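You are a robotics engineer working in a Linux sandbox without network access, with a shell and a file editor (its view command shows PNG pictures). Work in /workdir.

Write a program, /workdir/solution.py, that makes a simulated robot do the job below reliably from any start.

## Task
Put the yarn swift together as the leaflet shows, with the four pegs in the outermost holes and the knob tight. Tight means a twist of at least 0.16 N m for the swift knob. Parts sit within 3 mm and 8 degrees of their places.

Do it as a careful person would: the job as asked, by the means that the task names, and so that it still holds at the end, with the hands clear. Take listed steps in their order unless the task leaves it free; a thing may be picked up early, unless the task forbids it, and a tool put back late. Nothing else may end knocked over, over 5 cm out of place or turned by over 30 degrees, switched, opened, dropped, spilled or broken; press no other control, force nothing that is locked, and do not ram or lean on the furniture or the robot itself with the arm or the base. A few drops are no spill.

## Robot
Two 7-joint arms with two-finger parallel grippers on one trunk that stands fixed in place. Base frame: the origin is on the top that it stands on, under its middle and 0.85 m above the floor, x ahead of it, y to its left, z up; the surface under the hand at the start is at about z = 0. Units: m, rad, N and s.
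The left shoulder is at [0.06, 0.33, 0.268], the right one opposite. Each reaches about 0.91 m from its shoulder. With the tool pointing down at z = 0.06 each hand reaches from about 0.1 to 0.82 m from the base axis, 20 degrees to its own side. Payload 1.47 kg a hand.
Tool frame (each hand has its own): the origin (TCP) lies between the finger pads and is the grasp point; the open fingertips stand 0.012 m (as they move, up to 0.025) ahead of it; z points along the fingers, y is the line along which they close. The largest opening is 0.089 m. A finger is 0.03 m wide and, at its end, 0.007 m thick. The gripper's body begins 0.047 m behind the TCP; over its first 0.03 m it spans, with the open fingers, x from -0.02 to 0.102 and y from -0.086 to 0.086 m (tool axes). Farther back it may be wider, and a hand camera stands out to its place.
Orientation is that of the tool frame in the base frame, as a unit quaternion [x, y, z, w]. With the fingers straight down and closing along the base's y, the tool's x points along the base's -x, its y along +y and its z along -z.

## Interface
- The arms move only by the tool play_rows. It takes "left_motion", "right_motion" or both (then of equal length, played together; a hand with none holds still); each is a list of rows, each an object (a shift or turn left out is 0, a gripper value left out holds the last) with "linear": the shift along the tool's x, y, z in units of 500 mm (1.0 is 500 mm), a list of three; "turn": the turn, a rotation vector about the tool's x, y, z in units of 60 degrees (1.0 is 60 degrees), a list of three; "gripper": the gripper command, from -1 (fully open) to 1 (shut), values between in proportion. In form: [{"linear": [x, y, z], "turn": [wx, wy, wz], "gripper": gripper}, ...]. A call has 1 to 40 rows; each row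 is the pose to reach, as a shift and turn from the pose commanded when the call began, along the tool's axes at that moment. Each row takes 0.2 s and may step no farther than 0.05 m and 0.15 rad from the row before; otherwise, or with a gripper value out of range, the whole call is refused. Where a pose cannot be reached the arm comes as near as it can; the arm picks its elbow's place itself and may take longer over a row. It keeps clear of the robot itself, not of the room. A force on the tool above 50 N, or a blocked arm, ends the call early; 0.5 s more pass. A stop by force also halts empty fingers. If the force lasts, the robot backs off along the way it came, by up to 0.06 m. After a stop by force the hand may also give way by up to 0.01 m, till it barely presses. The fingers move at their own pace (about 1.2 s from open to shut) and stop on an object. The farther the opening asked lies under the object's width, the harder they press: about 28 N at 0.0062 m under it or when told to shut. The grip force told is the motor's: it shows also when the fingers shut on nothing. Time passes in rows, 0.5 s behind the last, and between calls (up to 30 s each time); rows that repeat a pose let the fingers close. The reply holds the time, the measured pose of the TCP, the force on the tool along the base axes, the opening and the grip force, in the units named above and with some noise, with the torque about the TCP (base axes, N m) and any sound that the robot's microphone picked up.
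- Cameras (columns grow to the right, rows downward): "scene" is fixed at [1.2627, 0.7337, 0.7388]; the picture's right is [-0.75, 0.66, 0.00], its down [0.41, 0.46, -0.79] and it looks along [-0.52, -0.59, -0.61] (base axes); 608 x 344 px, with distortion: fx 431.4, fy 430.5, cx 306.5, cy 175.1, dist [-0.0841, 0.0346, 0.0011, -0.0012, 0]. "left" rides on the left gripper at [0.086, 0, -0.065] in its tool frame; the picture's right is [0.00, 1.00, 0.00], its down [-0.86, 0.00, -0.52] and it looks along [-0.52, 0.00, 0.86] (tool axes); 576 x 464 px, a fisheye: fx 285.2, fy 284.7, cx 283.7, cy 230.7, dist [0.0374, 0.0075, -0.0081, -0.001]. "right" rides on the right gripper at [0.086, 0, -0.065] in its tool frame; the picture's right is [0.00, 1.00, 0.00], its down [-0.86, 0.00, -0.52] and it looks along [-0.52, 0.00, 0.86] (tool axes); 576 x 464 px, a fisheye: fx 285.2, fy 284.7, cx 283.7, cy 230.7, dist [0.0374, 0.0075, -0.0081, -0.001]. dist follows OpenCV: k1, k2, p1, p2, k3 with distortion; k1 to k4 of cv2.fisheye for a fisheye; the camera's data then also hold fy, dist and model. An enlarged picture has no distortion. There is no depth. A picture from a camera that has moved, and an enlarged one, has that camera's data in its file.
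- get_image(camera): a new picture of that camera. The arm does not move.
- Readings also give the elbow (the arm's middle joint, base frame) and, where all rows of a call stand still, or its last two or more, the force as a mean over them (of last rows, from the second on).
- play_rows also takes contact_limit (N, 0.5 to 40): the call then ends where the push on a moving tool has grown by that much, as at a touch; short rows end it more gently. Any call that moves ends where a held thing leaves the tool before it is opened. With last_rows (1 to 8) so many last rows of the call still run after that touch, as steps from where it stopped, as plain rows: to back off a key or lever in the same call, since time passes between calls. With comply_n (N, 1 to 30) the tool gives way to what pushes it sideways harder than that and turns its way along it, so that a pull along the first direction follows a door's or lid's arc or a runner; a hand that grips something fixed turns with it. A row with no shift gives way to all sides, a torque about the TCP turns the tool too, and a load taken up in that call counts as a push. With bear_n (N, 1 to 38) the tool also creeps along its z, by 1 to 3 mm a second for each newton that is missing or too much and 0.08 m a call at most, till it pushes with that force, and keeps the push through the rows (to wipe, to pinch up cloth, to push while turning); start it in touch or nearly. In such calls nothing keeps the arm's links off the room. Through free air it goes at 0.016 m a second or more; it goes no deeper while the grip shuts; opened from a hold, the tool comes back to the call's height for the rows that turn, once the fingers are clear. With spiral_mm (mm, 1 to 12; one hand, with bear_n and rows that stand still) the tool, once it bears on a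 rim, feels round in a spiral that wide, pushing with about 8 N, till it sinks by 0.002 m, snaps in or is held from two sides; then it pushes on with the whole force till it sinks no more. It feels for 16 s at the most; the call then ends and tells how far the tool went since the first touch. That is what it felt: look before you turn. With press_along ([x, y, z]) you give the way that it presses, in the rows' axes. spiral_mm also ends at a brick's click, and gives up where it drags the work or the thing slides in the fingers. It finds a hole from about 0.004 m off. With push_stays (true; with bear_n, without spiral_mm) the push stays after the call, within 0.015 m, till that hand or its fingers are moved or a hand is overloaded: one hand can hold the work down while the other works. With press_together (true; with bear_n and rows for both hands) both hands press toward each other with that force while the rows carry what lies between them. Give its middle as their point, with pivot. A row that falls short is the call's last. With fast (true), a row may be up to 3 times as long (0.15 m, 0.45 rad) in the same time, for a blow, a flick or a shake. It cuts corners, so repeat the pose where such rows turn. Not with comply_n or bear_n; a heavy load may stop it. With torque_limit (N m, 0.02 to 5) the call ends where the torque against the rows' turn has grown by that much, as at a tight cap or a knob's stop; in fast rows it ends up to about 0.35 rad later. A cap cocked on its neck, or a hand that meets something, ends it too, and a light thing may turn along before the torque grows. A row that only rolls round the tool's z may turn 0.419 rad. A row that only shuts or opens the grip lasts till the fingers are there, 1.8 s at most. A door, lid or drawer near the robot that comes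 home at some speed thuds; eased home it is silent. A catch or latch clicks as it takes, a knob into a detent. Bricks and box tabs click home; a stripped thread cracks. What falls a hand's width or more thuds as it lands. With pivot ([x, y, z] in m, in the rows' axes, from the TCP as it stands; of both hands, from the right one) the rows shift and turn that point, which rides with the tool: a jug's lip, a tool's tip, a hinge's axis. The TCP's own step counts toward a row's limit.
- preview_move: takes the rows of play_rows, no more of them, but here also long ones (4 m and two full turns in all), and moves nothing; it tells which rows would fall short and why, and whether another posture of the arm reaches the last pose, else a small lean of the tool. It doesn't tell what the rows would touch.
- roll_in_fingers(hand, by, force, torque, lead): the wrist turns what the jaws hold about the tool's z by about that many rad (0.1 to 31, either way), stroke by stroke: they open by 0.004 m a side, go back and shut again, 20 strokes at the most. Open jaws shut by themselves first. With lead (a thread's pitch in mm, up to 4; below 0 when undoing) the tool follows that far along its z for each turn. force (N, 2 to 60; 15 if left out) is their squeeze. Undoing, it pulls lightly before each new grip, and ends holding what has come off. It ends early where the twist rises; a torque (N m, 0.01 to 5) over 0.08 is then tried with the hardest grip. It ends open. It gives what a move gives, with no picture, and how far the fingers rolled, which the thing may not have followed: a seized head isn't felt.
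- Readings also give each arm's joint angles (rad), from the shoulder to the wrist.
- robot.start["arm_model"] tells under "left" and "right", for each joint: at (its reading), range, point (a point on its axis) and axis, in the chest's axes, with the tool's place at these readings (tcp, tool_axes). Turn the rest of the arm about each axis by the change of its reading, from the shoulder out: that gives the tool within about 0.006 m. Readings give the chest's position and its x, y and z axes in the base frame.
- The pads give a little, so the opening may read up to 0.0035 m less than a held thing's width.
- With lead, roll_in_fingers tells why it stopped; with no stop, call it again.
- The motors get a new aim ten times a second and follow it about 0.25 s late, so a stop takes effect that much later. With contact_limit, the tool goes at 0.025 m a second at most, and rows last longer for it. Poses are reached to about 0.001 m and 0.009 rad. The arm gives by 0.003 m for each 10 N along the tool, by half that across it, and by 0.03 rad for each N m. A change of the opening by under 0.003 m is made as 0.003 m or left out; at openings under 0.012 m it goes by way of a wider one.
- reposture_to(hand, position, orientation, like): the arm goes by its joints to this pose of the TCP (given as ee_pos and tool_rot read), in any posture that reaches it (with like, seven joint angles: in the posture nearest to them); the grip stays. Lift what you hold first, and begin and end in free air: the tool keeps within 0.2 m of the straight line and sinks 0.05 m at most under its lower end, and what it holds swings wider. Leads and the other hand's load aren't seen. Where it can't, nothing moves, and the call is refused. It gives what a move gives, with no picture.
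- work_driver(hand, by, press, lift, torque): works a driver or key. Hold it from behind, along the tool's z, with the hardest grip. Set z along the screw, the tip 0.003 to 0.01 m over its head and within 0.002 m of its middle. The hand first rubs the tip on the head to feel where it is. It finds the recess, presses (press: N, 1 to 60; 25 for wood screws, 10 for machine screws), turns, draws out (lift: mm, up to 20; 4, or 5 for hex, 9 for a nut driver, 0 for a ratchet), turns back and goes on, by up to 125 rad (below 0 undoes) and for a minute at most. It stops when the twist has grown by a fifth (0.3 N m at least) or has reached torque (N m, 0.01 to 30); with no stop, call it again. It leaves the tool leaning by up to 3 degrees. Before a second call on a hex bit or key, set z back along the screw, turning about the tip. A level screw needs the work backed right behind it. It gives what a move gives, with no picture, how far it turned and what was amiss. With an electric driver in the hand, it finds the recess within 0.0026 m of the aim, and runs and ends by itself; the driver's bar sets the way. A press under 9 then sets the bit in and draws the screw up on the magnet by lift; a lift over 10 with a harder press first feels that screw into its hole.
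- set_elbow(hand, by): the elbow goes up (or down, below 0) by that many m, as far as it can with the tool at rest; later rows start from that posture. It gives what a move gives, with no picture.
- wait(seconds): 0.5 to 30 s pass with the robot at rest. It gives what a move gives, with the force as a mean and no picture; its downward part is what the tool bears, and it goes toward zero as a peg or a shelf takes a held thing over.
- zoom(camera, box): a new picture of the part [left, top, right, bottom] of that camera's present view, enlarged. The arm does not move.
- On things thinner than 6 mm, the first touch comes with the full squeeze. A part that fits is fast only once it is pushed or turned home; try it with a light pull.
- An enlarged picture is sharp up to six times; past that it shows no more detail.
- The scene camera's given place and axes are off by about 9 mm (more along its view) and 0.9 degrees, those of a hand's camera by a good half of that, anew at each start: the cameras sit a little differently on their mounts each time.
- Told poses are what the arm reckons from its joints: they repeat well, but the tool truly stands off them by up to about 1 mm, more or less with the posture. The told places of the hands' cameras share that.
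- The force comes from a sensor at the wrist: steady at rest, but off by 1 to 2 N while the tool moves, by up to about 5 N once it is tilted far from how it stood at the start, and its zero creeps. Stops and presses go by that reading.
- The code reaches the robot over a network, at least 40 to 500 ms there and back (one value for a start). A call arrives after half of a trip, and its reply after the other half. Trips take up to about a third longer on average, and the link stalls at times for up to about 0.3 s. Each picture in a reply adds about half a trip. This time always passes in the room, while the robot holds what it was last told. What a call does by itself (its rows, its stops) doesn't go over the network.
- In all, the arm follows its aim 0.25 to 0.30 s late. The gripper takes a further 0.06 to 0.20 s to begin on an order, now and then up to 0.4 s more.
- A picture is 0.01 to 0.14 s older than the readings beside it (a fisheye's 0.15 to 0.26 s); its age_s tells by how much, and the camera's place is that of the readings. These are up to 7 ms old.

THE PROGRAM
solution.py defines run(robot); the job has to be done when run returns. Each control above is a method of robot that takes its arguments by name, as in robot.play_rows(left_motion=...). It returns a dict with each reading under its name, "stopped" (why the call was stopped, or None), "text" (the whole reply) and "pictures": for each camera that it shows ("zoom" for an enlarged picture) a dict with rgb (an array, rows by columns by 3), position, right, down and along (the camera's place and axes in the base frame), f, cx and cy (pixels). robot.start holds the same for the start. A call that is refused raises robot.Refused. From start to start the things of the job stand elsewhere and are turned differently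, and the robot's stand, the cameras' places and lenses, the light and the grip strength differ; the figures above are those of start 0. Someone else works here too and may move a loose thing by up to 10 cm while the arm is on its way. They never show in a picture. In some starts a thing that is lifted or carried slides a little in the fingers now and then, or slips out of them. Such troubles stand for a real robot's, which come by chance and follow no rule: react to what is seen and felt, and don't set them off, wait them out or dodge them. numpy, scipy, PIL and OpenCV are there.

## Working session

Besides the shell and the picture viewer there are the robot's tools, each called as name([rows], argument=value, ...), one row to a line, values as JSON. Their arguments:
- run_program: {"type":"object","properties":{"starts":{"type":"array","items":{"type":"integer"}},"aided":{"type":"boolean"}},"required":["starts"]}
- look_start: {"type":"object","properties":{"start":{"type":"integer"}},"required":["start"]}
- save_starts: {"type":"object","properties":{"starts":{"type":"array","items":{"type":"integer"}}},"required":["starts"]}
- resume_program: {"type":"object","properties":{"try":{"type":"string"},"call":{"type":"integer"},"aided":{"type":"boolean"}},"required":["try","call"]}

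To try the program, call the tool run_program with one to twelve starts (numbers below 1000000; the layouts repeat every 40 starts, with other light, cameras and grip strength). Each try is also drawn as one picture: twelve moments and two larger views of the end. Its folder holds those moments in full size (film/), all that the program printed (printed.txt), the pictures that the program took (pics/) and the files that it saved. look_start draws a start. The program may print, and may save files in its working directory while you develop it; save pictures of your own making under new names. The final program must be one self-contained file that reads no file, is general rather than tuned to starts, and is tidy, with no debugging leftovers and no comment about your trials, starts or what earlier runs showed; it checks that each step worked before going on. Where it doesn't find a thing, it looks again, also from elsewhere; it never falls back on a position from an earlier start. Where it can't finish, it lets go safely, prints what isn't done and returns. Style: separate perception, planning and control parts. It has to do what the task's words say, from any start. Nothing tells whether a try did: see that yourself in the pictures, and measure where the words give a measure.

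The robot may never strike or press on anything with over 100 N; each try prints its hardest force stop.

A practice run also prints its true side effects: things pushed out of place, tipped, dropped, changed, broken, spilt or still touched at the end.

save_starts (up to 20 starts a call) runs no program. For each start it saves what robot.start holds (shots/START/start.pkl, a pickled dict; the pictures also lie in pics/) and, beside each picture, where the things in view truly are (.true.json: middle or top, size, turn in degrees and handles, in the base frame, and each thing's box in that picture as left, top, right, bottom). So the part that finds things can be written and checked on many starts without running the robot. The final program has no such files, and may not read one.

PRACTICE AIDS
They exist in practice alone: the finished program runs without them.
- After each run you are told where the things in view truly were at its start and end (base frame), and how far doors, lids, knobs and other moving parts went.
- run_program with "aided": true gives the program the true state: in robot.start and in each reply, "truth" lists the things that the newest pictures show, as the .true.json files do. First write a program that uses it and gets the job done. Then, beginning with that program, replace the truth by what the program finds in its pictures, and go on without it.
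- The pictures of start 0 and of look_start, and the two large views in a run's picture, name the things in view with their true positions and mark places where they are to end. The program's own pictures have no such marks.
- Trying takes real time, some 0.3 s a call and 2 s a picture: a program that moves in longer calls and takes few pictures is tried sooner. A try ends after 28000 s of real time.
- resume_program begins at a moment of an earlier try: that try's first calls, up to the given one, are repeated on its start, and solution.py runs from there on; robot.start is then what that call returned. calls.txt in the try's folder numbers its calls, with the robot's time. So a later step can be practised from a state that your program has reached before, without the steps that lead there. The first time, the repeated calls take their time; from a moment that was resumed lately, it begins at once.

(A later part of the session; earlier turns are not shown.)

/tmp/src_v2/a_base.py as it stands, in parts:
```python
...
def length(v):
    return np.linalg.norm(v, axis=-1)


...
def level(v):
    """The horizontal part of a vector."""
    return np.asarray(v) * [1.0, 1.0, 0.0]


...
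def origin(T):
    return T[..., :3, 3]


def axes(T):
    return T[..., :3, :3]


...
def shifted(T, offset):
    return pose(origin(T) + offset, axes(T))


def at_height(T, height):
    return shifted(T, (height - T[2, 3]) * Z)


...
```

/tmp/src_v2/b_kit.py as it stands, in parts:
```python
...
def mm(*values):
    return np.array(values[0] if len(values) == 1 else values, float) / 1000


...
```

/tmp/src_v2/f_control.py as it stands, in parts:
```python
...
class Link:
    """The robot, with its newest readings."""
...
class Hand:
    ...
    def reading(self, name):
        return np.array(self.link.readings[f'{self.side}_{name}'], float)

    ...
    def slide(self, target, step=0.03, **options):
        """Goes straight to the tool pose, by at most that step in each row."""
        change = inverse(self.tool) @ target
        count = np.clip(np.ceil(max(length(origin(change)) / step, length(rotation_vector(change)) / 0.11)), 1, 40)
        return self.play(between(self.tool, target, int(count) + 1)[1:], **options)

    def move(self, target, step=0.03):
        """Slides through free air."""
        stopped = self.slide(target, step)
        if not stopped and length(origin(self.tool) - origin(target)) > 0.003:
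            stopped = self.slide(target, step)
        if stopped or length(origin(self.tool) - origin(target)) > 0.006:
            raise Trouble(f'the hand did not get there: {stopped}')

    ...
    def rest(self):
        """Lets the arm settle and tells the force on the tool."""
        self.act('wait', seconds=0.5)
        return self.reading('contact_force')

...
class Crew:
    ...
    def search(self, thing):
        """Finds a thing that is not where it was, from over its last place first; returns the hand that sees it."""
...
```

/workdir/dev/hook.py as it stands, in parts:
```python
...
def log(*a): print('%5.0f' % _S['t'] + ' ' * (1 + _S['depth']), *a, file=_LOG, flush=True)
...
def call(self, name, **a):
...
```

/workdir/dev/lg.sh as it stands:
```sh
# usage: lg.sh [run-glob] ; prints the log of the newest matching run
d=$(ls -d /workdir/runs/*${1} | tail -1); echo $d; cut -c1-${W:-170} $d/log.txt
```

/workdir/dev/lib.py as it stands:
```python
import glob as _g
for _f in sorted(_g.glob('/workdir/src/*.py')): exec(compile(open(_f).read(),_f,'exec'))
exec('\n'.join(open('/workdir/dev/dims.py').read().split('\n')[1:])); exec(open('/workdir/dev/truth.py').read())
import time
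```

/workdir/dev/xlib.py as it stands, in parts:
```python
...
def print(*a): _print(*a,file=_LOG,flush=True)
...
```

```bash
cd /workdir && W=150 sh dev/lg.sh 019_start41 | sed 's/stopped in row.*changed/STOP/' | awk '/=== washer/{f=1} f' | head -90
```

```text
   19  install === washer (746.2 156.6 14.2) yaw 0.0 tilt 0.0
   19   pick -> l (744 157 36) yaw -188 lean 8 cost 5.7 q [-0.1   0.89  0.56  1.24 -0.52  1.01  0.38]
   19     pick -> l (744 157 36) yaw -188 lean 8 cost 5.7 q [-0.1   0.89  0.56  1.24 -0.52  1.01  0.38]
   19     route -> cost 0.1 z 0.29/0.11 to (734 158 105) yaw -188 lean 8
   27      . repo l [0.7339, 0.1581, 0.1053] F [-0.4, -0.2, -0.2] w 0.0887  dq 0.04  
   30      f47 p23 washer sup 1.00 (745.0 156.5 14.4) yaw 0.0 tilt 0.0 d [-1.2 -0.   0.2] err [ 0.  -0.5  0.4]
   31    line_up -> [-0.19 -0.4  -0.22]
   35     . play l [0.7423, 0.1568, 0.0357] F [-0.1, -0.2, 0.0] w 0.0467   
   35     f48 p24 washer sup 0.97 (745.0 156.7 14.7) yaw 0.0 tilt 0.3 d [-0.   0.1  0.4] err [-0.  -0.3  0.7]
   40      f49 p25 washer sup 0.77 (744.6 156.7 44.2) yaw 172.2 tilt 0.2 d [ 0.3 -0.1 -0.1] err [-0.4 -0.3  0.2]
   40      f50 p25 washer sup 0.77 (744.6 156.7 44.2) yaw 172.2 tilt 0.2 d [ 0.3 -0.1 -0.1] err [-0.4 -0.3  0.2]
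   40    measure_hold -> hold [-0.86  0.01 21.89] pitch 8.1
   40    put -> l (649 188 83) yaw -210 lean 8 cost 1.9 q [-0.28  0.5   0.6   1.72 -0.3   0.89 -0.1 ]
   40    lookout -> [ 0.  0. 67.]
   40    route -> cost 1.1 z 0.17/0.17 to (649 188 150) yaw -210 lean 8
   43     . repo l [0.6485, 0.188, 0.1707] F [0.1, -0.3, -0.1] w 0.0336  dq 0.05  
   45      f51 p26 washer sup 0.67 (651.1 186.4 128.1) yaw 149.8 tilt 0.1 d [0. 0. 0.] err [ 0.1 -0.6  0.1]
   45      f52 p26 washer sup 0.67 (651.1 186.4 128.1) yaw 149.8 tilt 0.1 d [0. 0. 0.] err [ 0.1 -0.6  0.1]
   45    measure_hold -> hold [-0.85 -0.01 21.88] pitch 7.9
   45     f53 p27 foot sup 0.95 (650.4 186.3 9.4) yaw 0.0 tilt 0.0 d [-0.4 -0.6 -0.6] err [ 0.4 -0.7  0.4]
   51    line_up -> [-0.18  0.04 -0.  ]
   56      . play l [0.6486, 0.1871, 0.122] F [-0.2, 0.2, 0.5] w 0.0336  STOP 
   58      . play l [0.6487, 0.1871, 0.122] F [0.0, -0.1, 0.4] w 0.0336  STOP  
   58    lower -> short 39.3
   66    line_up -> [-0.65  0.73 -2.16]
   68      . play l [0.6479, 0.1879, 0.1217] F [2.7, -0.9, -0.2] w 0.0331  STOP  
   70      . play l [0.6475, 0.1878, 0.1211] F [3.6, -1.2, -0.9] w 0.0331  STOP  
   70    lower -> short 38.4
   75    line_up -> [ 0.   -0.11  0.68]
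   79      . play l [0.6484, 0.1878, 0.1211] F [0.0, -0.2, 0.3] w 0.0331  STOP  
   80      . play l [0.6484, 0.1878, 0.1211] F [-0.2, -0.2, 0.5] w 0.0331  STOP  
   80    lower -> short 38.4
   87    line_up -> [-0.12  0.14 -0.82]
   90      . play l [0.6482, 0.1879, 0.1214] F [0.0, -0.3, 0.5] w 0.0331  STOP  
   92      . play l [0.6481, 0.1879, 0.1214] F [0.2, -0.4, 0.7] w 0.0331  STOP  
   92    lower -> short 38.7
   93    line_up -> [ 0.24 -0.05  0.5 ]
   97      . play l [0.6483, 0.188, 0.1213] F [0.9, -0.9, 0.9] w 0.0331  STOP 
   99      . play l [0.6483, 0.188, 0.1213] F [0.8, -0.6, 0.7] w 0.0331  STOP  
   99    lower -> short 38.6
  107    line_up -> [ 0.13  0.91 -4.99]
  110      . play l [0.6477, 0.1877, 0.1211] F [4.6, -1.0, -0.5] w 0.0331  STOP  
  110    lower -> short 38.4
  118    line_up -> [ 1.66 -0.87  5.49]
  121      . play l [0.6494, 0.1856, 0.1314] F [-0.8, 1.4, 1.1] w 0.0331  STOP  
  121    lower -> short 48.7
  132    line_up -> [ 0.05 -0.07 -0.11]
  136      . play l [0.6498, 0.1867, 0.1296] F [-0.6, 0.2, -0.2] w 0.0331  STOP 
  138      . play l [0.6494, 0.1871, 0.1256] F [-2.5, 1.5, 0.4] w 0.0331  STOP  
  140      . play l [0.6494, 0.1871, 0.1255] F [-2.8, 1.8, 0.7] w 0.0331  STOP  
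  140    lower -> short 42.8
  142    line_up -> [-0.13  0.2  -0.21]
  145      . play l [0.6477, 0.1882, 0.1329] F [0.1, -0.4, 0.3] w 0.0331  STOP 
  149      . play l [0.6481, 0.1874, 0.1219] F [2.8, -2.1, 0.3] w 0.0331  STOP 
  151      . play l [0.6481, 0.1875, 0.1216] F [2.3, -2.1, 0.5] w 0.0331  STOP  
  151    lower -> short 38.9
  156    line_up -> [ 0.2   0.08 -0.38]
  160      . play l [0.6477, 0.1884, 0.1213] F [2.5, 0.5, 0.2] w 0.0331  STOP  
  161      . play l [0.6479, 0.1883, 0.1213] F [3.3, 0.5, 0.3] w 0.0331  STOP  
  161    lower -> short 38.6
  169    line_up -> [ 0.02 -0.13  0.61]
  173      . play l [0.6477, 0.1891, 0.1209] F [0.0, 0.2, 0.1] w 0.0331  STOP  
  174      . play l [0.6477, 0.1891, 0.1208] F [-0.2, 0.1, 0.2] w 0.0331  STOP  
  174    lower -> short 38.1
  177    line_up -> [ 0.15 -0.13  0.7 ]
  181      . play l [0.6474, 0.1888, 0.1209] F [0.6, -0.4, 0.5] w 0.0331  STOP 
  183      . play l [0.6474, 0.1888, 0.1208] F [0.6, -0.1, 0.5] w 0.0331  STOP  
  183    lower -> short 38.1
  191    line_up -> [0.58 0.63 0.8 ]
  195      . play l [0.6468, 0.1897, 0.1206] F [0.5, -0.1, 0.3] w 0.0331  STOP  
  196      . play l [0.6468, 0.1897, 0.1206] F [0.0, -0.1, 0.2] w 0.0331  STOP  
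  196    lower -> short 37.9
  204    line_up -> [ -1.4    3.2  -12.27]
  207      . play l [0.6447, 0.1912, 0.1131] F [-0.5, 0.3, 0.0] w 0.0331  STOP  
  207    lower -> short 30.4
  216    line_up -> [0.29 0.09 0.5 ]
  219      . play l [0.6479, 0.1875, 0.1232] F [0.2, 0.0, 0.2] w 0.0331  STOP  
  221      . play l [0.6484, 0.1875, 0.1231] F [0.4, 0.3, 0.5] w 0.0331  STOP  
  221    lower -> short 40.4
  224    put -> l (649 187 83) yaw -210 lean 8 cost 1.7 q [-0.27  0.5   0.59  1.72 -0.3   0.89 -0.1 ]
  224    lookout -> [25.  43.3 67. ]
  224    route -> cost -1.0 straight to (674 231 150) yaw -210 lean 8
  226      f54 p28 washer sup 0.19 (675.2 229.6 128.3) yaw 150.2 tilt 0.2 d [-0.  0. -0.] err [-1.8  0.6 -9.7]
  226      f55 p28 washer sup 0.42 (672.4 231.4 128.9) yaw 150.2 tilt 3.2 d [-2.9  1.8  0.6] err [-4.6  2.4 -9.1]
  226    measure_hold -> hold [-0.85 -0.01 21.88] pitch 7.9
  226     f56 p29 foot sup 0.89 (648.9 188.9 9.7) yaw 0.0 tilt 0.0 d [-1.5  2.6  0.2] err [ 0.9 -0.1  0.7]
  228    line_up -> [ 0.11 -0.13  0.36]
  234      . play l [0.6477, 0.19, 0.123] F [-0.6, 0.1, 0.5] w 0.0331  STOP 
  236      . play l [0.6479, 0.1899, 0.123] F [0.1, -0.1, 0.2] w 0.0331  STOP  
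  236    lower -> short 40.1
```

```bash
cd /workdir && cat > dev/shorts.py <<'E'
import sys,re,glob
for d in sorted(sum((glob.glob('/workdir/runs/%s*'%p) for p in sys.argv[1:]),[])):
    out=[]
    for l in open(d+'/log.txt'):
        m=re.search(r'^\s*(\d+)\s+install === (\w+)',l)
        if m: out.append('| %s@%s:'%(m[2][:3],m[1]))
        m=re.search(r'lower -> short ([-\d.]+)',l)
        if m: out.append('%.0f'%float(m[1]))
        if '!!' in l and re.search(r'^\s*\d+\s{1,3}\w',l): out.append('!')
        if 'END' in l: out.append('END '+l.split()[0])
    s=' '.join(out); print(d[-11:], s[:330] + (' ... '+s[-100:] if len(s)>430 else s[330:]))
E
python3 dev/shorts.py 017 018 019
```

```text
/017_start0 | was@6: 48 48 -0 | arm@94: -0 | arm@156: 1 | was@199: ! END 305
/017_start3 | was@23: 39 0 | arm@99: -0 | arm@161: -0 | was@204: 21 21 -0 | kno@284: -1 | peg@500: 0 | peg@549: -0 | peg@598: -1 | peg@646: -0 END 697
/018_start0 | was@6: 0 | arm@78: -0 | arm@142: 0 | was@194: -0 | kno@244: 3 3 3 -1 | peg@515: -0 | peg@562: -0 | peg@606: -0 | peg@657: -0 END 707
/018_start2 | was@42: 1 | arm@99: -0 | arm@166: -0 | was@226: 0 | kno@284: -1 | peg@523: -0 -1 -0 1 0 1 ! -0 ! END 927
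018_start25 | was@8: -0 | kno@60: ! ! 0 1 | arm@187: -0 | arm@230: -0 | was@270: ! ! ! ! ! ! ! ! ! END 305
018_start28 | was@22: -0 | arm@78: -1 | arm@136: -0 | was@183: -0 | kno@233: -0 | peg@471: 0 -0 0 -1 0 -1 | peg@808: 0 | peg@854: 0 | peg@905: -0 END 965
/018_start4 | was@34: 47 47 45 45 45 45 45 45 45 49 49 49 49 49 49 49 0 | arm@259: ! ! 0 | arm@388: 0 | was@434: 21 21 21 22 21 21 1 | kno@531: 2 3 3 3 3 3 3 3 ! ! END 841
/018_start8 | was@16: ! ! ! END 82
019_start41 | was@19: 39 38 38 39 39 38 49 43 39 39 38 38 38 30 40 40 40 40 33 31 39 32 31 31 31 37 37 37 37 37 36 36 37 37 37 36 36 36 36 37 37 37 31 36 31 32 31 31 31 31 31 31 31 30 30 30 37 36 36 35 30 36 37 36 36 36 35 36 36 36 31 31 31 31 31 31 31 35 36 35 35 31 31 35 32 35 36 32 32 31 30 30 32 30 30 30 30 30 30 30 30 30 30 30 36 36 35 ... : 1 | was@4616: -0 | kno@4663: 2 | peg@4943: -0 | peg@4988: 0 | peg@5031: -1 | peg@5080: -0 END 5127
019_start42 | was@20: 0 | arm@73: 0 | arm@139: 33 33 33 33 33 33 33 33 33 33 33 33 33 33 33 33 33 33 33 33 33 33 33 33 33 32 32 ! 33 33 33 32 32 33 32 33 33 33 35 35 35 35 35 35 35 35 35 35 35 35 35 34 35 35 35 ! 2 ! -0 | was@952: ! ! 0 ! ! END 1100
019_start43 | was@22: -0 | arm@76: ! 0 | arm@143: -0 | was@192: 10 10 5 17 0 | kno@287: 2 | peg@522: -0 | peg@564: 0 | peg@612: -0 | peg@661: 0 END 713
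019_start44 | was@70: -0 | arm@128: ! ! 1 ! ! 0 ! ! 0 ! 0 | arm@373: -1 | was@425: -0 | kno@534: ! ! ! END 655
019_start45 | was@30: 0 | arm@90: ! 0 | arm@185: 33 32 33 32 32 32 32 32 34 34 33 33 33 33 33 33 33 33 33 33 33 33 33 33 33 33 33 ! 36 36 36 36 36 36 35 35 35 35 36 36 36 36 35 36 36 36 36 36 35 35 35 35 35 36 36 ! 2 33 33 33 32 32 32 32 32 32 32 33 33 33 33 33 33 33 33 33 33 33 33 33 33 33 33 35 ! 35 35 35 35 34 34 34 34 34 34 37 37 37 37  ... 32 ! 32 32 32 32 32 33 33 32 32 32 32 32 32 34 34 34 34 34 34 34 34 34 35 35 35 35 35 ! ! 3 END 3059
019_start46 | was@22: 1 | arm@79: ! ! ! 0 | arm@198: -0 | was@252: -0 | kno@312: 2 | peg@561: -0 | peg@615: -0 | peg@663: -0 | peg@720: 0 END 774
019_start47 | was@22: 1 | arm@72: -0 | arm@136: -0 | was@178: 0 | kno@225: 2 | peg@460: 0 | peg@501: -0 | peg@552: -0 | peg@594: 0 END 641
019_start48 | was@9: 0 | arm@78: 0 | arm@157: 0 | was@213: -1 | kno@277: 2 | peg@526: -0 | peg@578: 0 ! ! END 831
019_start49 | was@21: 0 | arm@67: 0 | arm@135: -0 | was@173: 0 | kno@218: 2 | peg@458: 0 | peg@501: 0 | peg@541: 0 | peg@588: 0 END 632
019_start52 | was@25: 0 | arm@78: -0 | arm@146: -0 | was@191: -0 | kno@244: 2 | peg@476: -0 | peg@520: 0 | peg@571: -0 | peg@632: -0 END 683
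019_start56 | was@24: 1 | arm@81: 0 | arm@153: -1 | was@210: -0 | kno@308: 2 | peg@561: 0 | peg@630: -1 | peg@684: -0 | peg@734: 1 END 788
019_start65 | was@5: 1 | arm@56: -0 | arm@124: 0 | was@171: 0 | kno@215: 2 | peg@453: 1 | peg@516: 0 | peg@568: 0 | peg@618: -0 END 670
```

```bash
cd /workdir && ls runs/019_start41 | head; grep -n "" runs/019_start41/calls.txt | sed -n 38,62p | cut -c1-200; python3 dev/show.py 019_start41 49 51 53 54
```

```text
calls.txt
film
film.png
fits.pkl
log.txt
pics
printed.txt
solution.py
38:38 39.6 s zoom
39:39 41.6 s play_rows
40:40 43.1 s reposture_to
41:41 43.9 s play_rows
42:42 45.0 s wait
43:43 45.2 s zoom
44:44 45.5 s zoom
45:45 46.5 s play_rows
46:46 47.4 s play_rows
47:47 49.0 s play_rows
48:48 50.6 s play_rows
49:49 51.7 s wait
50:50 56.0 s play_rows
51:51 57.5 s play_rows
52:52 58.4 s play_rows
53:53 59.2 s play_rows
54:54 60.8 s play_rows
55:55 62.5 s play_rows
56:56 64.1 s play_rows
57:57 65.7 s play_rows
58:58 66.8 s wait
59:59 68.5 s play_rows
60:60 70.5 s play_rows
61:61 71.3 s play_rows
62:62 72.1 s play_rows
```

View /workdir/m1.png

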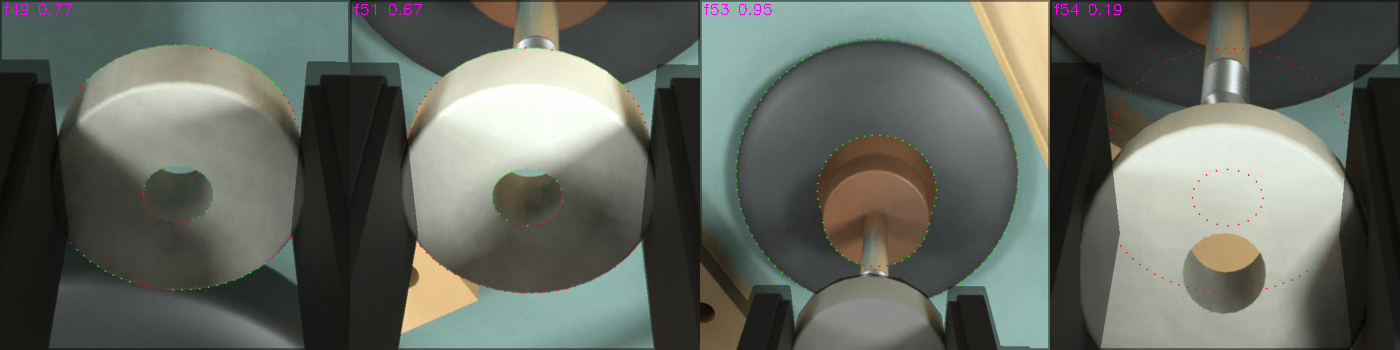

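```bash
cd /workdir && cat dev/build.py && cat > /tmp/e1.py <<'E'
def _run(robot):
    link = Link(robot); h = Hand(link, 'left')
    print('at', h.reading('ee_pos'), h.reading('contact_force'))
    r = link.call('play_rows', left_motion=[{}], bear_n=6, spiral_mm=2, press_along=(axes(h.tool).T @ -Z).tolist())
    print(r['text'])
    h.rest(); print('at', h.reading('ee_pos'), h.reading('contact_force'))
    for t in link.call('get_image', camera='left')['truth']:
        if t['name'] in ('nylon washer', 'swift foot'): print(t)
E
python3 dev/build.py /tmp/e1.py
```

```text
import glob,sys
s=''.join(open(f).read() for f in sorted(glob.glob('/workdir/src/*.py')))
if 'final' not in sys.argv:
    s+='\n'+open('/workdir/dev/hook.py').read()
    for a in sys.argv[1:]: s+='\n'+open(a).read()
open('/workdir/solution.py','w').write(s); compile(s,'solution.py','exec'); print(len(s.split('\n')),'lines')
2216 lines
```

resume_program(try="019_start41", call=51, aided=true)

```text
start 41: the program crashed; ended at 58 s after 0 calls; force stops 0; side effects: swift washer low is still touched; picture: runs/020_start41/film.png
truly, at the start (base frame, m): swift arm middle [0.75, 0.282, 0.019], turned 180.0 degrees; swift arm middle [0.55, 0.34, 0.019], turned -180.0 degrees; nylon washer middle [0.745, 0.157, 0.014], turned 180.0 degrees; nylon washer middle [0.42, 0.134, 0.014], turned -111.0 degrees; swift peg middle [0.875, 0.187, 0.071], turned 180.0 degrees; swift peg middle [0.805, 0.187, 0.071], turned 180.0 degrees; swift peg middle [0.495, 0.187, 0.071], turned 180.0 degrees; swift peg middle [0.425, 0.187, 0.071], turned 180.0 degrees; swift knob middle [0.36, 0.134, 0.021], turned 130.0 degrees; eyelet press lever middle [0.17, 0.055, 0.299], turned to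 -0.0 degrees (shut 0.0, open 50.0); label printer print button middle [0.345, -0.19, 0.07], slid to -0.0 (shut 0.0, open 0.002); label printer power switch middle [0.44, -0.19, 0.073], turned to -7.0 degrees (shut -7.0, open 7.0); label printer lid middle [0.39, -0.266, 0.095], turned to -0.0 degrees (shut 0.0, open 100.0); eyelet press ram middle [0.17, 0.03, 0.109], slid to -0.0 (shut 0.0, open 0.022); label printer middle [0.39, -0.205, 0.034], turned -180.0 degrees; parcel scale tare button middle [0.555, -0.164, 0.019], slid to -0.0 (shut 0.0, open 0.002)
truly, at the end (base frame, m): swift arm middle [0.75, 0.282, 0.019], turned -180.0 degrees; swift arm middle [0.55, 0.34, 0.019], turned -180.0 degrees; nylon washer middle [0.65, 0.186, 0.1], turned 158.0 degrees; nylon washer middle [0.42, 0.134, 0.014], turned -111.0 degrees; swift peg middle [0.875, 0.187, 0.071], turned -180.0 degrees; swift peg middle [0.805, 0.187, 0.071], turned -180.0 degrees; swift peg middle [0.495, 0.187, 0.071], turned -180.0 degrees; swift peg middle [0.425, 0.187, 0.071], turned -180.0 degrees; swift knob middle [0.36, 0.134, 0.021], turned 130.0 degrees; swift foot middle [0.65, 0.187, 0.058], turned -180.0 degrees; swift kit board middle [0.65, 0.242, 0.016], turned -180.0 degrees; label printer lid middle [0.39, -0.266, 0.095], turned to -0.0 degrees (shut 0.0, open 100.0); label printer plug middle [0.23, -0.399, 0.12], turned -180.0 degrees; label printer power switch middle [0.44, -0.19, 0.073], turned to -7.0 degrees (shut -7.0, open 7.0); label printer print button middle [0.345, -0.19, 0.07], slid to -0.0 (shut 0.0, open 0.002); work table second drawer middle [0.795, 0.325, -0.146], slid to 0.0 (shut 0.0, open 0.296)
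truly, parts that move: eyelet press lever turns from 0 (shut) to 50 (open) degrees: -0 at the start, -0 to -0 on the way, -0 at the end; label printer print button slides from 0 (shut) to 2 (open) mm: -0 at the start, -0 to -0 on the way, -0 at the end; label printer power switch turns from -7 (shut) to 7 (open) degrees: -7 at the start, -7 to -7 on the way, -7 at the end; label printer lid turns from 0 (shut) to 100 (open) degrees: -0 at the start, -0 to -0 on the way, -0 at the end; eyelet press ram slides from 0 (shut) to 22 (open) mm: -0 at the start, -0 to -0 on the way, -0 at the end; parcel scale tare button slides from 0 (shut) to 2 (open) mm: -0 at the start, -0 to -0 on the way, -0 at the end; work table second drawer slides from 0 (shut) to 296 (open) mm: 0 at the start, 0 to 0 on the way, 0 at the end
Traceback (most recent call last):
  File "solution.py", line 2203, in run
    try: _run(robot)
         ~~~~^^^^^^^
  File "solution.py", line 2209, in _run
    link = Link(robot); h = Hand(link, 'left')
                            ~~~~^^^^^^^^^^^^^^
  File "solution.py", line 1465, in __init__
    self.lens = View(link.robot.start['pictures'][side])
                     ~~~~~~~~~~~~~~~~~~~~~~~~~~~~^^^^^^
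KeyError: 'left'

Traceback (most recent call last):
  File "solution.py", line 2206, in run
    pickle.dump(_S['fits'], open('fits.pkl', 'wb')); log('END real %.0f s, %d pictures' % (_time.time() - _S['t0'], _S['pic']), {k: (v[0], round(v[1])) for k, v in _S['use'].items()}, 'cpu %.0f' % _time.process_time())
                                                                                                                                                                    ~~^^^^^^^
KeyError: 'use'
```

```bash
cd /workdir && cat > /tmp/e0.py <<'E'
def bare_hand(robot, side):
    link = Link(robot); link.robot.start['pictures'] = link.call('get_image', camera=side)['pictures']
    return Hand(link, side)
def tell(h, *names):
    print('at', h.reading('ee_pos') * 1000, h.reading('contact_force'), 'w', h.opening)
    t = h.link.call('get_image', camera=h.side)['truth']; t = t['things'] if isinstance(t, dict) else t
    for x in t:
        if x['name'] in names and length(level(np.array(x['centre']) - origin(h.tool))) < 0.06: print('  ', x['name'], np.array(x['centre']) * 1000)
def spiral(h, n, mm_):
    t0 = h.link.readings['time']
    r = h.link.call('play_rows', **{h.side + '_motion': [{}]}, bear_n=n, spiral_mm=mm_, press_along=(axes(h.tool).T @ -Z).tolist())
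    print('%.1f s' % (r['time'] - t0), [x for x in r['text'].split('\n') if not x.startswith(('left', 'right', 'time', 'chest'))])
E
cat > /tmp/e1.py <<'E'
def _run(robot):
    h = bare_hand(robot, 'left'); N = ('nylon washer', 'swift foot')
    tell(h, *N); start = h.tool
    spiral(h, 6, 2); tell(h, *N)
    for off in ((2.5, 0), (0, 2.5), (-2.5, -2.5)):
        h.move(at_height(h.tool, 0.142), 0.005)
        h.move(shifted(at_height(start, 0.140), mm(*off, 0)))
        h.slide(shifted(h.tool, -0.02 * Z), 0.001, contact_limit=4); print('--- off', off); tell(h, *N)
        spiral(h, 6, 4); tell(h, *N)
E
python3 dev/build.py /tmp/e0.py /tmp/e1.py
```

```text
2230 lines
```

resume_program(try="019_start41", call=51, aided=true)

```text
start 41: the program ran to its end; ended at 110 s after 22 calls; force stops 0; side effects: swift washer low is still touched; picture: runs/021_start41/film.png
truly, at the start (base frame, m): swift arm middle [0.75, 0.282, 0.019], turned 180.0 degrees; swift arm middle [0.55, 0.34, 0.019], turned -180.0 degrees; nylon washer middle [0.745, 0.157, 0.014], turned 180.0 degrees; nylon washer middle [0.42, 0.134, 0.014], turned -111.0 degrees; swift peg middle [0.875, 0.187, 0.071], turned 180.0 degrees; swift peg middle [0.805, 0.187, 0.071], turned 180.0 degrees; swift peg middle [0.495, 0.187, 0.071], turned 180.0 degrees; swift peg middle [0.425, 0.187, 0.071], turned 180.0 degrees; swift knob middle [0.36, 0.134, 0.021], turned 130.0 degrees; eyelet press lever middle [0.17, 0.055, 0.299], turned to -0.0 degrees (shut 0.0, open 50.0); label printer print button middle [0.345, -0.19, 0.07], slid to -0.0 (shut 0.0, open 0.002); label printer power switch middle [0.44, -0.19, 0.073], turned to -7.0 degrees (shut -7.0, open 7.0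); label printer lid middle [0.39, -0.266, 0.095], turned to -0.0 degrees (shut 0.0, open 100.0); eyelet press ram middle [0.17, 0.03, 0.109], slid to -0.0 (shut 0.0, open 0.022); label printer middle [0.39, -0.205, 0.034], turned -180.0 degrees; parcel scale tare button middle [0.555, -0.164, 0.019], slid to -0.0 (shut 0.0, open 0.002)
truly, at the end (base frame, m): swift arm middle [0.75, 0.282, 0.019], turned -180.0 degrees; swift arm middle [0.55, 0.34, 0.019], turned -180.0 degrees; nylon washer middle [0.65, 0.186, 0.059], turned 158.0 degrees; nylon washer middle [0.42, 0.134, 0.014], turned -111.0 degrees; swift peg middle [0.875, 0.187, 0.071], turned -180.0 degrees; swift peg middle [0.805, 0.187, 0.071], turned -180.0 degrees; swift peg middle [0.495, 0.187, 0.071], turned -180.0 degrees; swift peg middle [0.425, 0.187, 0.071], turned -180.0 degrees; swift knob middle [0.36, 0.134, 0.021], turned 130.0 degrees; swift foot middle [0.65, 0.187, 0.058], turned 180.0 degrees; swift kit board middle [0.65, 0.242, 0.016], turned -180.0 degrees; label printer lid middle [0.39, -0.266, 0.095], turned to -0.0 degrees (shut 0.0, open 100.0); label printer plug middle [0.23, -0.399, 0.12], turned -180.0 degrees; work table second drawer middle [0.795, 0.325, -0.146], slid to 0.0 (shut 0.0, open 0.296); label printer power switch middle [0.44, -0.19, 0.073], turned to -7.0 degrees (shut -7.0, open 7.0); label printer print button middle [0.345, -0.19, 0.07], slid to -0.0 (shut 0.0, open 0.002)
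truly, parts that move: eyelet press lever turns from 0 (shut) to 50 (open) degrees: -0 at the start, -0 to -0 on the way, -0 at the end; label printer print button slides from 0 (shut) to 2 (open) mm: -0 at the start, -0 to -0 on the way, -0 at the end; label printer power switch turns from -7 (shut) to 7 (open) degrees: -7 at the start, -7 to -7 on the way, -7 at the end; label printer lid turns from 0 (shut) to 100 (open) degrees: -0 at the start, -0 to -0 on the way, -0 at the end; eyelet press ram slides from 0 (shut) to 22 (open) mm: -0 at the start, -0 to -0 on the way, -0 at the end; parcel scale tare button slides from 0 (shut) to 2 (open) mm: -0 at the start, -0 to -0 on the way, -0 at the end; work table second drawer slides from 0 (shut) to 296 (open) mm: 0 at the start, 0 to 0 on the way, 0 at the end
at [648.5 187.  122. ] [ 0.  -0.1  0.4] w 0.0336
   nylon washer [651. 186. 100.]
   swift foot [650. 187.  58.]
5.9 s ['the left tool went since the first touch: [-0.0003, 0.0002, -0.0409]', 'stopped in row 1 (left hand): it sank and bears again, or is held from two sides; the commanded pose is now the measured one']
at [648.6 187.1  81. ] [0.  0.  0.5] w 0.0336
   nylon washer [650. 186.  59.]
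   swift foot [650. 187.  58.]
--- off (2.5, 0)
at [651.2 187.  133.9] [-0.2 -0.2  0.3] w 0.0336
   nylon washer [653. 186. 112.]
   swift foot [650. 187.  58.]
10.0 s ['the left tool went since the first touch: [-0.0024, 0.0016, -0.0528]', 'stopped in row 1 (left hand): it sank and bears again, or is held from two sides; the commanded pose is now the measured one']
at [648.6 188.3  81.1] [ 0.  -0.2  0.2] w 0.0336
   nylon washer [651. 187.  59.]
   swift foot [650. 187.  58.]
--- off (0, 2.5)
at [648.6 188.8 121.8] [ 0.  -1.4  0.4] w 0.0336
   nylon washer [650. 188. 100.]
   swift foot [650. 187.  58.]
5.8 s ['the left tool went since the first touch: [-0.0014, -0.0003, -0.0009]', 'stopped in row 1 (left hand): it sank and bears again, or is held from two sides; the commanded pose is now the measured one']
at [647.3 188.7 120.9] [ 1.3 -1.4 -0.7] w 0.0336
   nylon washer [649. 188.  99.]
   swift foot [650. 187.  58.]
--- off (-2.5, -2.5)
at [645.5 184.1 134. ] [-0.1 -0.1  0.6] w 0.0336
   nylon washer [647. 183. 112.]
   swift foot [650. 187.  58.]
8.9 s ['the left tool went since the first touch: [0.0023, 0.0035, -0.0529]', 'stopped in row 1 (left hand): it sank and bears again, or is held from two sides; the commanded pose is now the measured one']
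at [648.4 187.2  81. ] [-0.2 -0.1  0.3] w 0.0336
   nylon washer [650. 186.  59.]
   swift foot [650. 187.  58.]
```

```bash
cd /workdir && W=165 sh dev/lg.sh 019_start44 | sed 's/stopped in row.*changed/STOP/' | awk '$1>=470' | grep -v "line_up" | head -70
```

```text
  473       . repo r [0.2614, -0.3764, 0.2267] F [0.1, -1.1, -0.2] w 0.0467  dq 0.02  
  476       f204 p86 washer sup 1.00 (199.8 -492.6 4.1) yaw 0.0 tilt 0.0 d [-0.3 -0.5 -0.9] err [-0.2 -0.6 -0.9]
  476     search -> (199.8 -492.6 4.1) yaw 0.0 tilt 0.0
  476     pick -> r (199 -493 28) yaw -188 lean -22 cost 9.0 q [ 0.5  -0.66 -1.14  2.7  -0.73  1.31  0.1 ]
  476     route -> cost 1.8 z 0.23/0.17 to (225 -496 93) yaw -188 lean -22
  488      . repo r [0.2247, -0.4959, 0.1697] F [-0.4, -0.9, 0.4] w 0.0888  dq 0.04  
  492      f205 p87 washer sup 0.97 (199.4 -492.3 4.3) yaw 0.0 tilt 0.0 d [-0.4  0.3  0.2] err [-0.6 -0.3 -0.7]
  498     . play r [0.199, -0.4922, 0.0287] F [-0.5, -0.8, 0.9] w 0.0467   
  498     f206 p88 washer sup 0.93 (199.9 -492.3 5.0) yaw -0.0 tilt 0.3 d [0.5 0.  0.7] err [-0.1 -0.3  0. ]
  503      f207 p89 washer sup 0.90 (198.8 -492.2 34.7) yaw 172.7 tilt 0.1 d [-0.6  0.1 -0.2] err [-1.2  0.8 -0.3]
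  503      f208 p89 washer sup 0.89 (198.2 -492.1 34.4) yaw 172.7 tilt 0.0 d [-1.1  0.2 -0.5] err [-1.8  0.9 -0.6]
  503    measure_hold -> hold [ 8.97 -0.   22.37] pitch -21.9
  503    put -> r (327 -238 114) yaw -98 lean -22 cost 3.2 q [ 1.51 -0.57 -0.88  2.57 -0.68  1.37 -0.38]
  503    lookout -> [ 0.  0. 37.]
  503    route -> cost 1.9 z 0.25/0.25 to (327 -238 151) yaw -98 lean -22
  508     . repo r [0.3267, -0.2375, 0.2497] F [1.1, -0.8, -1.1] w 0.0336  dq 0.00  
  511      f209 p90 washer sup 0.81 (327.8 -238.7 127.4) yaw -97.4 tilt 0.3 d [0.1 0.6 0.3] err [-0.2  0.3  0.4]
  511      f210 p90 washer sup 0.81 (327.9 -238.6 127.4) yaw -97.4 tilt 0.4 d [0.1 0.6 0.3] err [-0.1  0.4  0.4]
  511    measure_hold -> hold [ 9.43 -0.   21.91] pitch -22.3
  511     f211 p91 foot sup 0.89 (327.4 -238.2 8.2) yaw 0.0 tilt 0.0 d [0.4 0.  0.1] err [ 0.4 -0.2 -0.8]
  526      . play r [0.328, -0.2386, 0.1235] F [0.6, -0.8, -0.4] w 0.0336  stopped in row 17 (right hand): the force on the tool change 
  529      . play r [0.3275, -0.2393, 0.1134] F [1.2, -0.9, -1.1] w 0.0336   
  529    lower -> short -0.2
  534     f212 p92 washer sup 1.00 (327.6 -238.6 88.9) yaw -97.4 tilt 0.9 d [ 0.2 -0.4  0.7] err [-0.4  0.4 -0.1]
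  534     f213 p92 washer sup 1.00 (327.6 -238.6 88.9) yaw -97.4 tilt 0.9 d [ 0.2 -0.4 -8.3] err [-0.4  0.4 -0.1]
  534     f214 p92 washer sup 1.00 (327.6 -238.6 88.9) yaw -97.4 tilt 0.9 d [  0.2  -0.3 -17.3] err [-0.4  0.4 -0.1]
  534   find_on_seat -> True True [ 0.19 -0.38  0.65]
  534  install === knob (379.9 -327.9 20.3) yaw -12.6 tilt 0.0
  534   pick -> None
  534     pick -> None
  534    hover !! Trouble no hand can get at the knob
  534   take !! Trouble no hand can get at the knob
  534   search knob
  534    route -> cost 1.2 z 0.25/0.25 to (377 -360 214) yaw -90 lean 30
  551     . repo r [0.3774, -0.3604, 0.2496] F [-2.0, 0.5, 2.0] w 0.0424  dq 0.01  
  555     f215 p94 knob sup 0.43 (380.3 -328.9 42.5) yaw -6.7 tilt 0.0 d [ 3.1  1.1 -0. ] err [-0.7  0.1 21.5]
  555     f216 p94 knob sup 0.59 (380.2 -328.8 39.4) yaw -11.0 tilt 7.0 d [-0.1  0.1 -3. ] err [-0.8  0.2 18.4]
  555     f217 p94 knob sup 0.58 (379.9 -329.3 41.3) yaw -12.7 tilt 48.3 d [-0.4 -0.5 -1.1] err [-1.1 -0.3 20.3]
  555     f218 p94 knob sup 0.49 (380.5 -329.8 41.6) yaw -11.2 tilt 10.0 d [ 0.2 -1.  -0.9] err [-0.5 -0.8 20.6]
  555     f219 p94 knob sup 0.62 (379.8 -329.4 41.8) yaw 18.4 tilt 48.4 d [-0.5 -0.6 -0.6] err [-1.2 -0.4 20.8]
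  555     f220 p94 knob sup 0.58 (380.3 -328.7 40.9) yaw -10.8 tilt 4.4 d [ 0.   0.2 -1.5] err [-0.7  0.3 19.9]
  555     f221 p94 knob sup 0.55 (378.7 -327.2 45.2) yaw 11.7 tilt 128.6 d [-1.6  1.6 -2.2] err [-2.3  1.8 24.2]
  555     f222 p94 knob sup 0.53 (378.5 -327.5 47.5) yaw 88.2 tilt 130.1 d [-1.8  1.4  0. ] err [-2.5  1.5 26.5]
  555     f223 p94 knob sup 0.28 (384.0 -325.5 48.1) yaw 9.9 tilt 85.8 d [3.7 3.4 0.7] err [ 3.   3.5 27.1]
  555     f224 p94 knob sup 0.26 (383.7 -324.8 46.8) yaw -39.2 tilt 88.4 d [ 3.4  4.  -0.7] err [ 2.7  4.2 25.8]
  555     f225 p94 knob sup 0.21 (382.2 -324.5 45.1) yaw -21.5 tilt 75.4 d [ 1.9  4.4 -2.3] err [ 1.2  4.5 24.1]
  555     f226 p94 knob sup 0.70 (380.1 -329.6 47.1) yaw 4.0 tilt 51.8 d [-0.2 -0.7 -0.3] err [-0.9 -0.6 26.1]
  555     f227 p94 knob sup 0.68 (380.8 -329.9 47.6) yaw 0.9 tilt 49.1 d [ 0.5 -1.   0.2] err [-0.2 -0.9 26.6]
  555     f228 p94 knob sup 1.00 (380.5 -328.7 23.0) yaw -70.3 tilt 166.2 d [  0.2   0.2 -24.5] err [-0.5  0.3  2. ]
  555     f229 p94 knob sup 0.40 (379.4 -328.4 42.2) yaw -10.9 tilt 176.8 d [-0.9  0.5 -0.2] err [-1.6  0.6 21.2]
  555     f230 p95 knob sup 0.23 (461.1 -354.8 20.5) yaw -5.9 tilt 0.0 d [-0.9  3.7 -0. ] err [ 80.1 -25.8  -0.5]
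  555     f231 p95 knob sup 0.50 (459.9 -357.7 19.0) yaw -19.0 tilt 69.2 d [-1.2 -3.  -1.4] err [ 78.9 -28.7  -2. ]
  555     f232 p95 knob sup 0.24 (458.9 -357.6 20.4) yaw -5.3 tilt 60.3 d [-2.3 -2.9 -0.1] err [ 77.9 -28.6  -0.6]
  555     f233 p95 knob sup 0.49 (457.4 -359.3 22.2) yaw -1.7 tilt 71.0 d [-3.7 -4.5  1.8] err [ 76.4 -30.3   1.2]
  555     f234 p95 knob sup 0.24 (459.1 -358.3 21.4) yaw -6.9 tilt 52.0 d [-2.  -3.5  1. ] err [ 78.1 -29.3   0.4]
  555     f235 p95 knob sup 0.49 (459.5 -357.7 18.5) yaw -18.3 tilt 69.5 d [-1.7 -2.9 -2. ] err [ 78.5 -28.7  -2.5]
  555     f236 p95 knob sup 0.49 (458.4 -356.0 25.2) yaw -19.5 tilt 108.4 d [-2.8 -1.2 -0.3] err [ 77.4 -27.    4.2]
  555     f237 p95 knob sup 0.50 (458.8 -356.2 24.1) yaw 5.5 tilt 108.4 d [-2.4 -1.4 -1.4] err [ 77.8 -27.2   3.1]
  555     f238 p95 knob sup 0.46 (457.3 -360.0 23.9) yaw -151.4 tilt 109.9 d [-3.9 -5.2 -1.5] err [ 76.3 -31.    2.9]
  555     f239 p95 knob sup 0.48 (457.3 -360.3 22.0) yaw -60.0 tilt 109.8 d [-3.8 -5.5 -3.5] err [ 76.3 -31.3   1. ]
  555     f240 p95 knob sup 0.49 (456.7 -358.8 24.3) yaw -23.3 tilt 71.6 d [-4.4 -4.  -1.2] err [ 75.7 -29.8   3.3]
  555     f241 p95 knob sup 0.47 (457.1 -359.1 23.8) yaw -31.6 tilt 71.9 d [-4.  -4.3 -1.7] err [ 76.1 -30.1   2.8]
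  555     f242 p95 knob sup 0.39 (459.9 -355.1 23.2) yaw 52.4 tilt 77.2 d [-1.3 -0.3 -2.2] err [ 78.9 -26.1   2.2]
  555     f243 p95 knob sup 0.49 (458.2 -357.0 23.7) yaw -19.1 tilt 70.9 d [-2.9 -2.2 -1.8] err [ 77.2 -28.    2.7]
  555     f244 p95 knob sup 0.22 (461.6 -355.1 20.5) yaw -4.5 tilt 173.2 d [ 0.5 -0.3  0.1] err [ 80.6 -26.1  -0.5]
  555     f245 p96 knob sup 0.22 (193.6 -102.4 42.6) yaw -8.2 tilt 0.0 d [-7.4  0.8  0.1] err [-187.4  226.6   21.6]
  555     f246 p96 knob sup 0.18 (192.5 -99.6 45.0) yaw -1.2 tilt 25.1 d [-1.1  2.8  2.4] err [-188.5  229.4   24. ]
  555     f247 p96 knob sup 0.19 (193.0 -102.4 42.8) yaw 8.2 tilt 30.6 d [-0.6  0.   0.2] err [-188.   226.6   21.8]
  555     f248 p96 knob sup 0.19 (192.8 -101.7 43.2) yaw -5.6 tilt 35.3 d [-0.8  0.8  0.6] err [-188.2  227.3   22.2]
  555     f249 p96 knob sup 0.36 (192.5 -101.1 44.0) yaw 17.1 tilt 32.6 d [-1.1  1.3  1.4] err [-188.5  227.9   23. ]
```

```bash
cd /workdir && grep -h -B1 "measure_hold" runs/019*/log.txt runs/018*/log.txt | grep " sup " | awk '{for(i=1;i<=NF;i++) if($i=="sup"){k=$(i-1); s=$(i+1); h=($(i+2)=="HIDDEN")}; b=int(s*10); c[k" "b (h?"H":"")]++} END{for(x in c) print x, c[x]}' | sort | tr '\n' ';'
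```

```text
down 10 1;down 3 3;down 4 26;down 5 6;down 7 3;down 8 10;down 9 18;knob 10 13;knob 3 1;knob 4 2;knob 5 2;knob 6 4;knob 7 6;knob 8 2;knob 9 4;peg 10 5;peg 4 1;peg 5 1;peg 6 1;peg 8 30;peg 9 78;up 10 14;up 5 1;up 6 2;up 7 6;up 8 8;up 9 8;washer 2 1;washer 3 5;washer 4 1;washer 6 4;washer 7 10;washer 8 34;washer 9 24;
```

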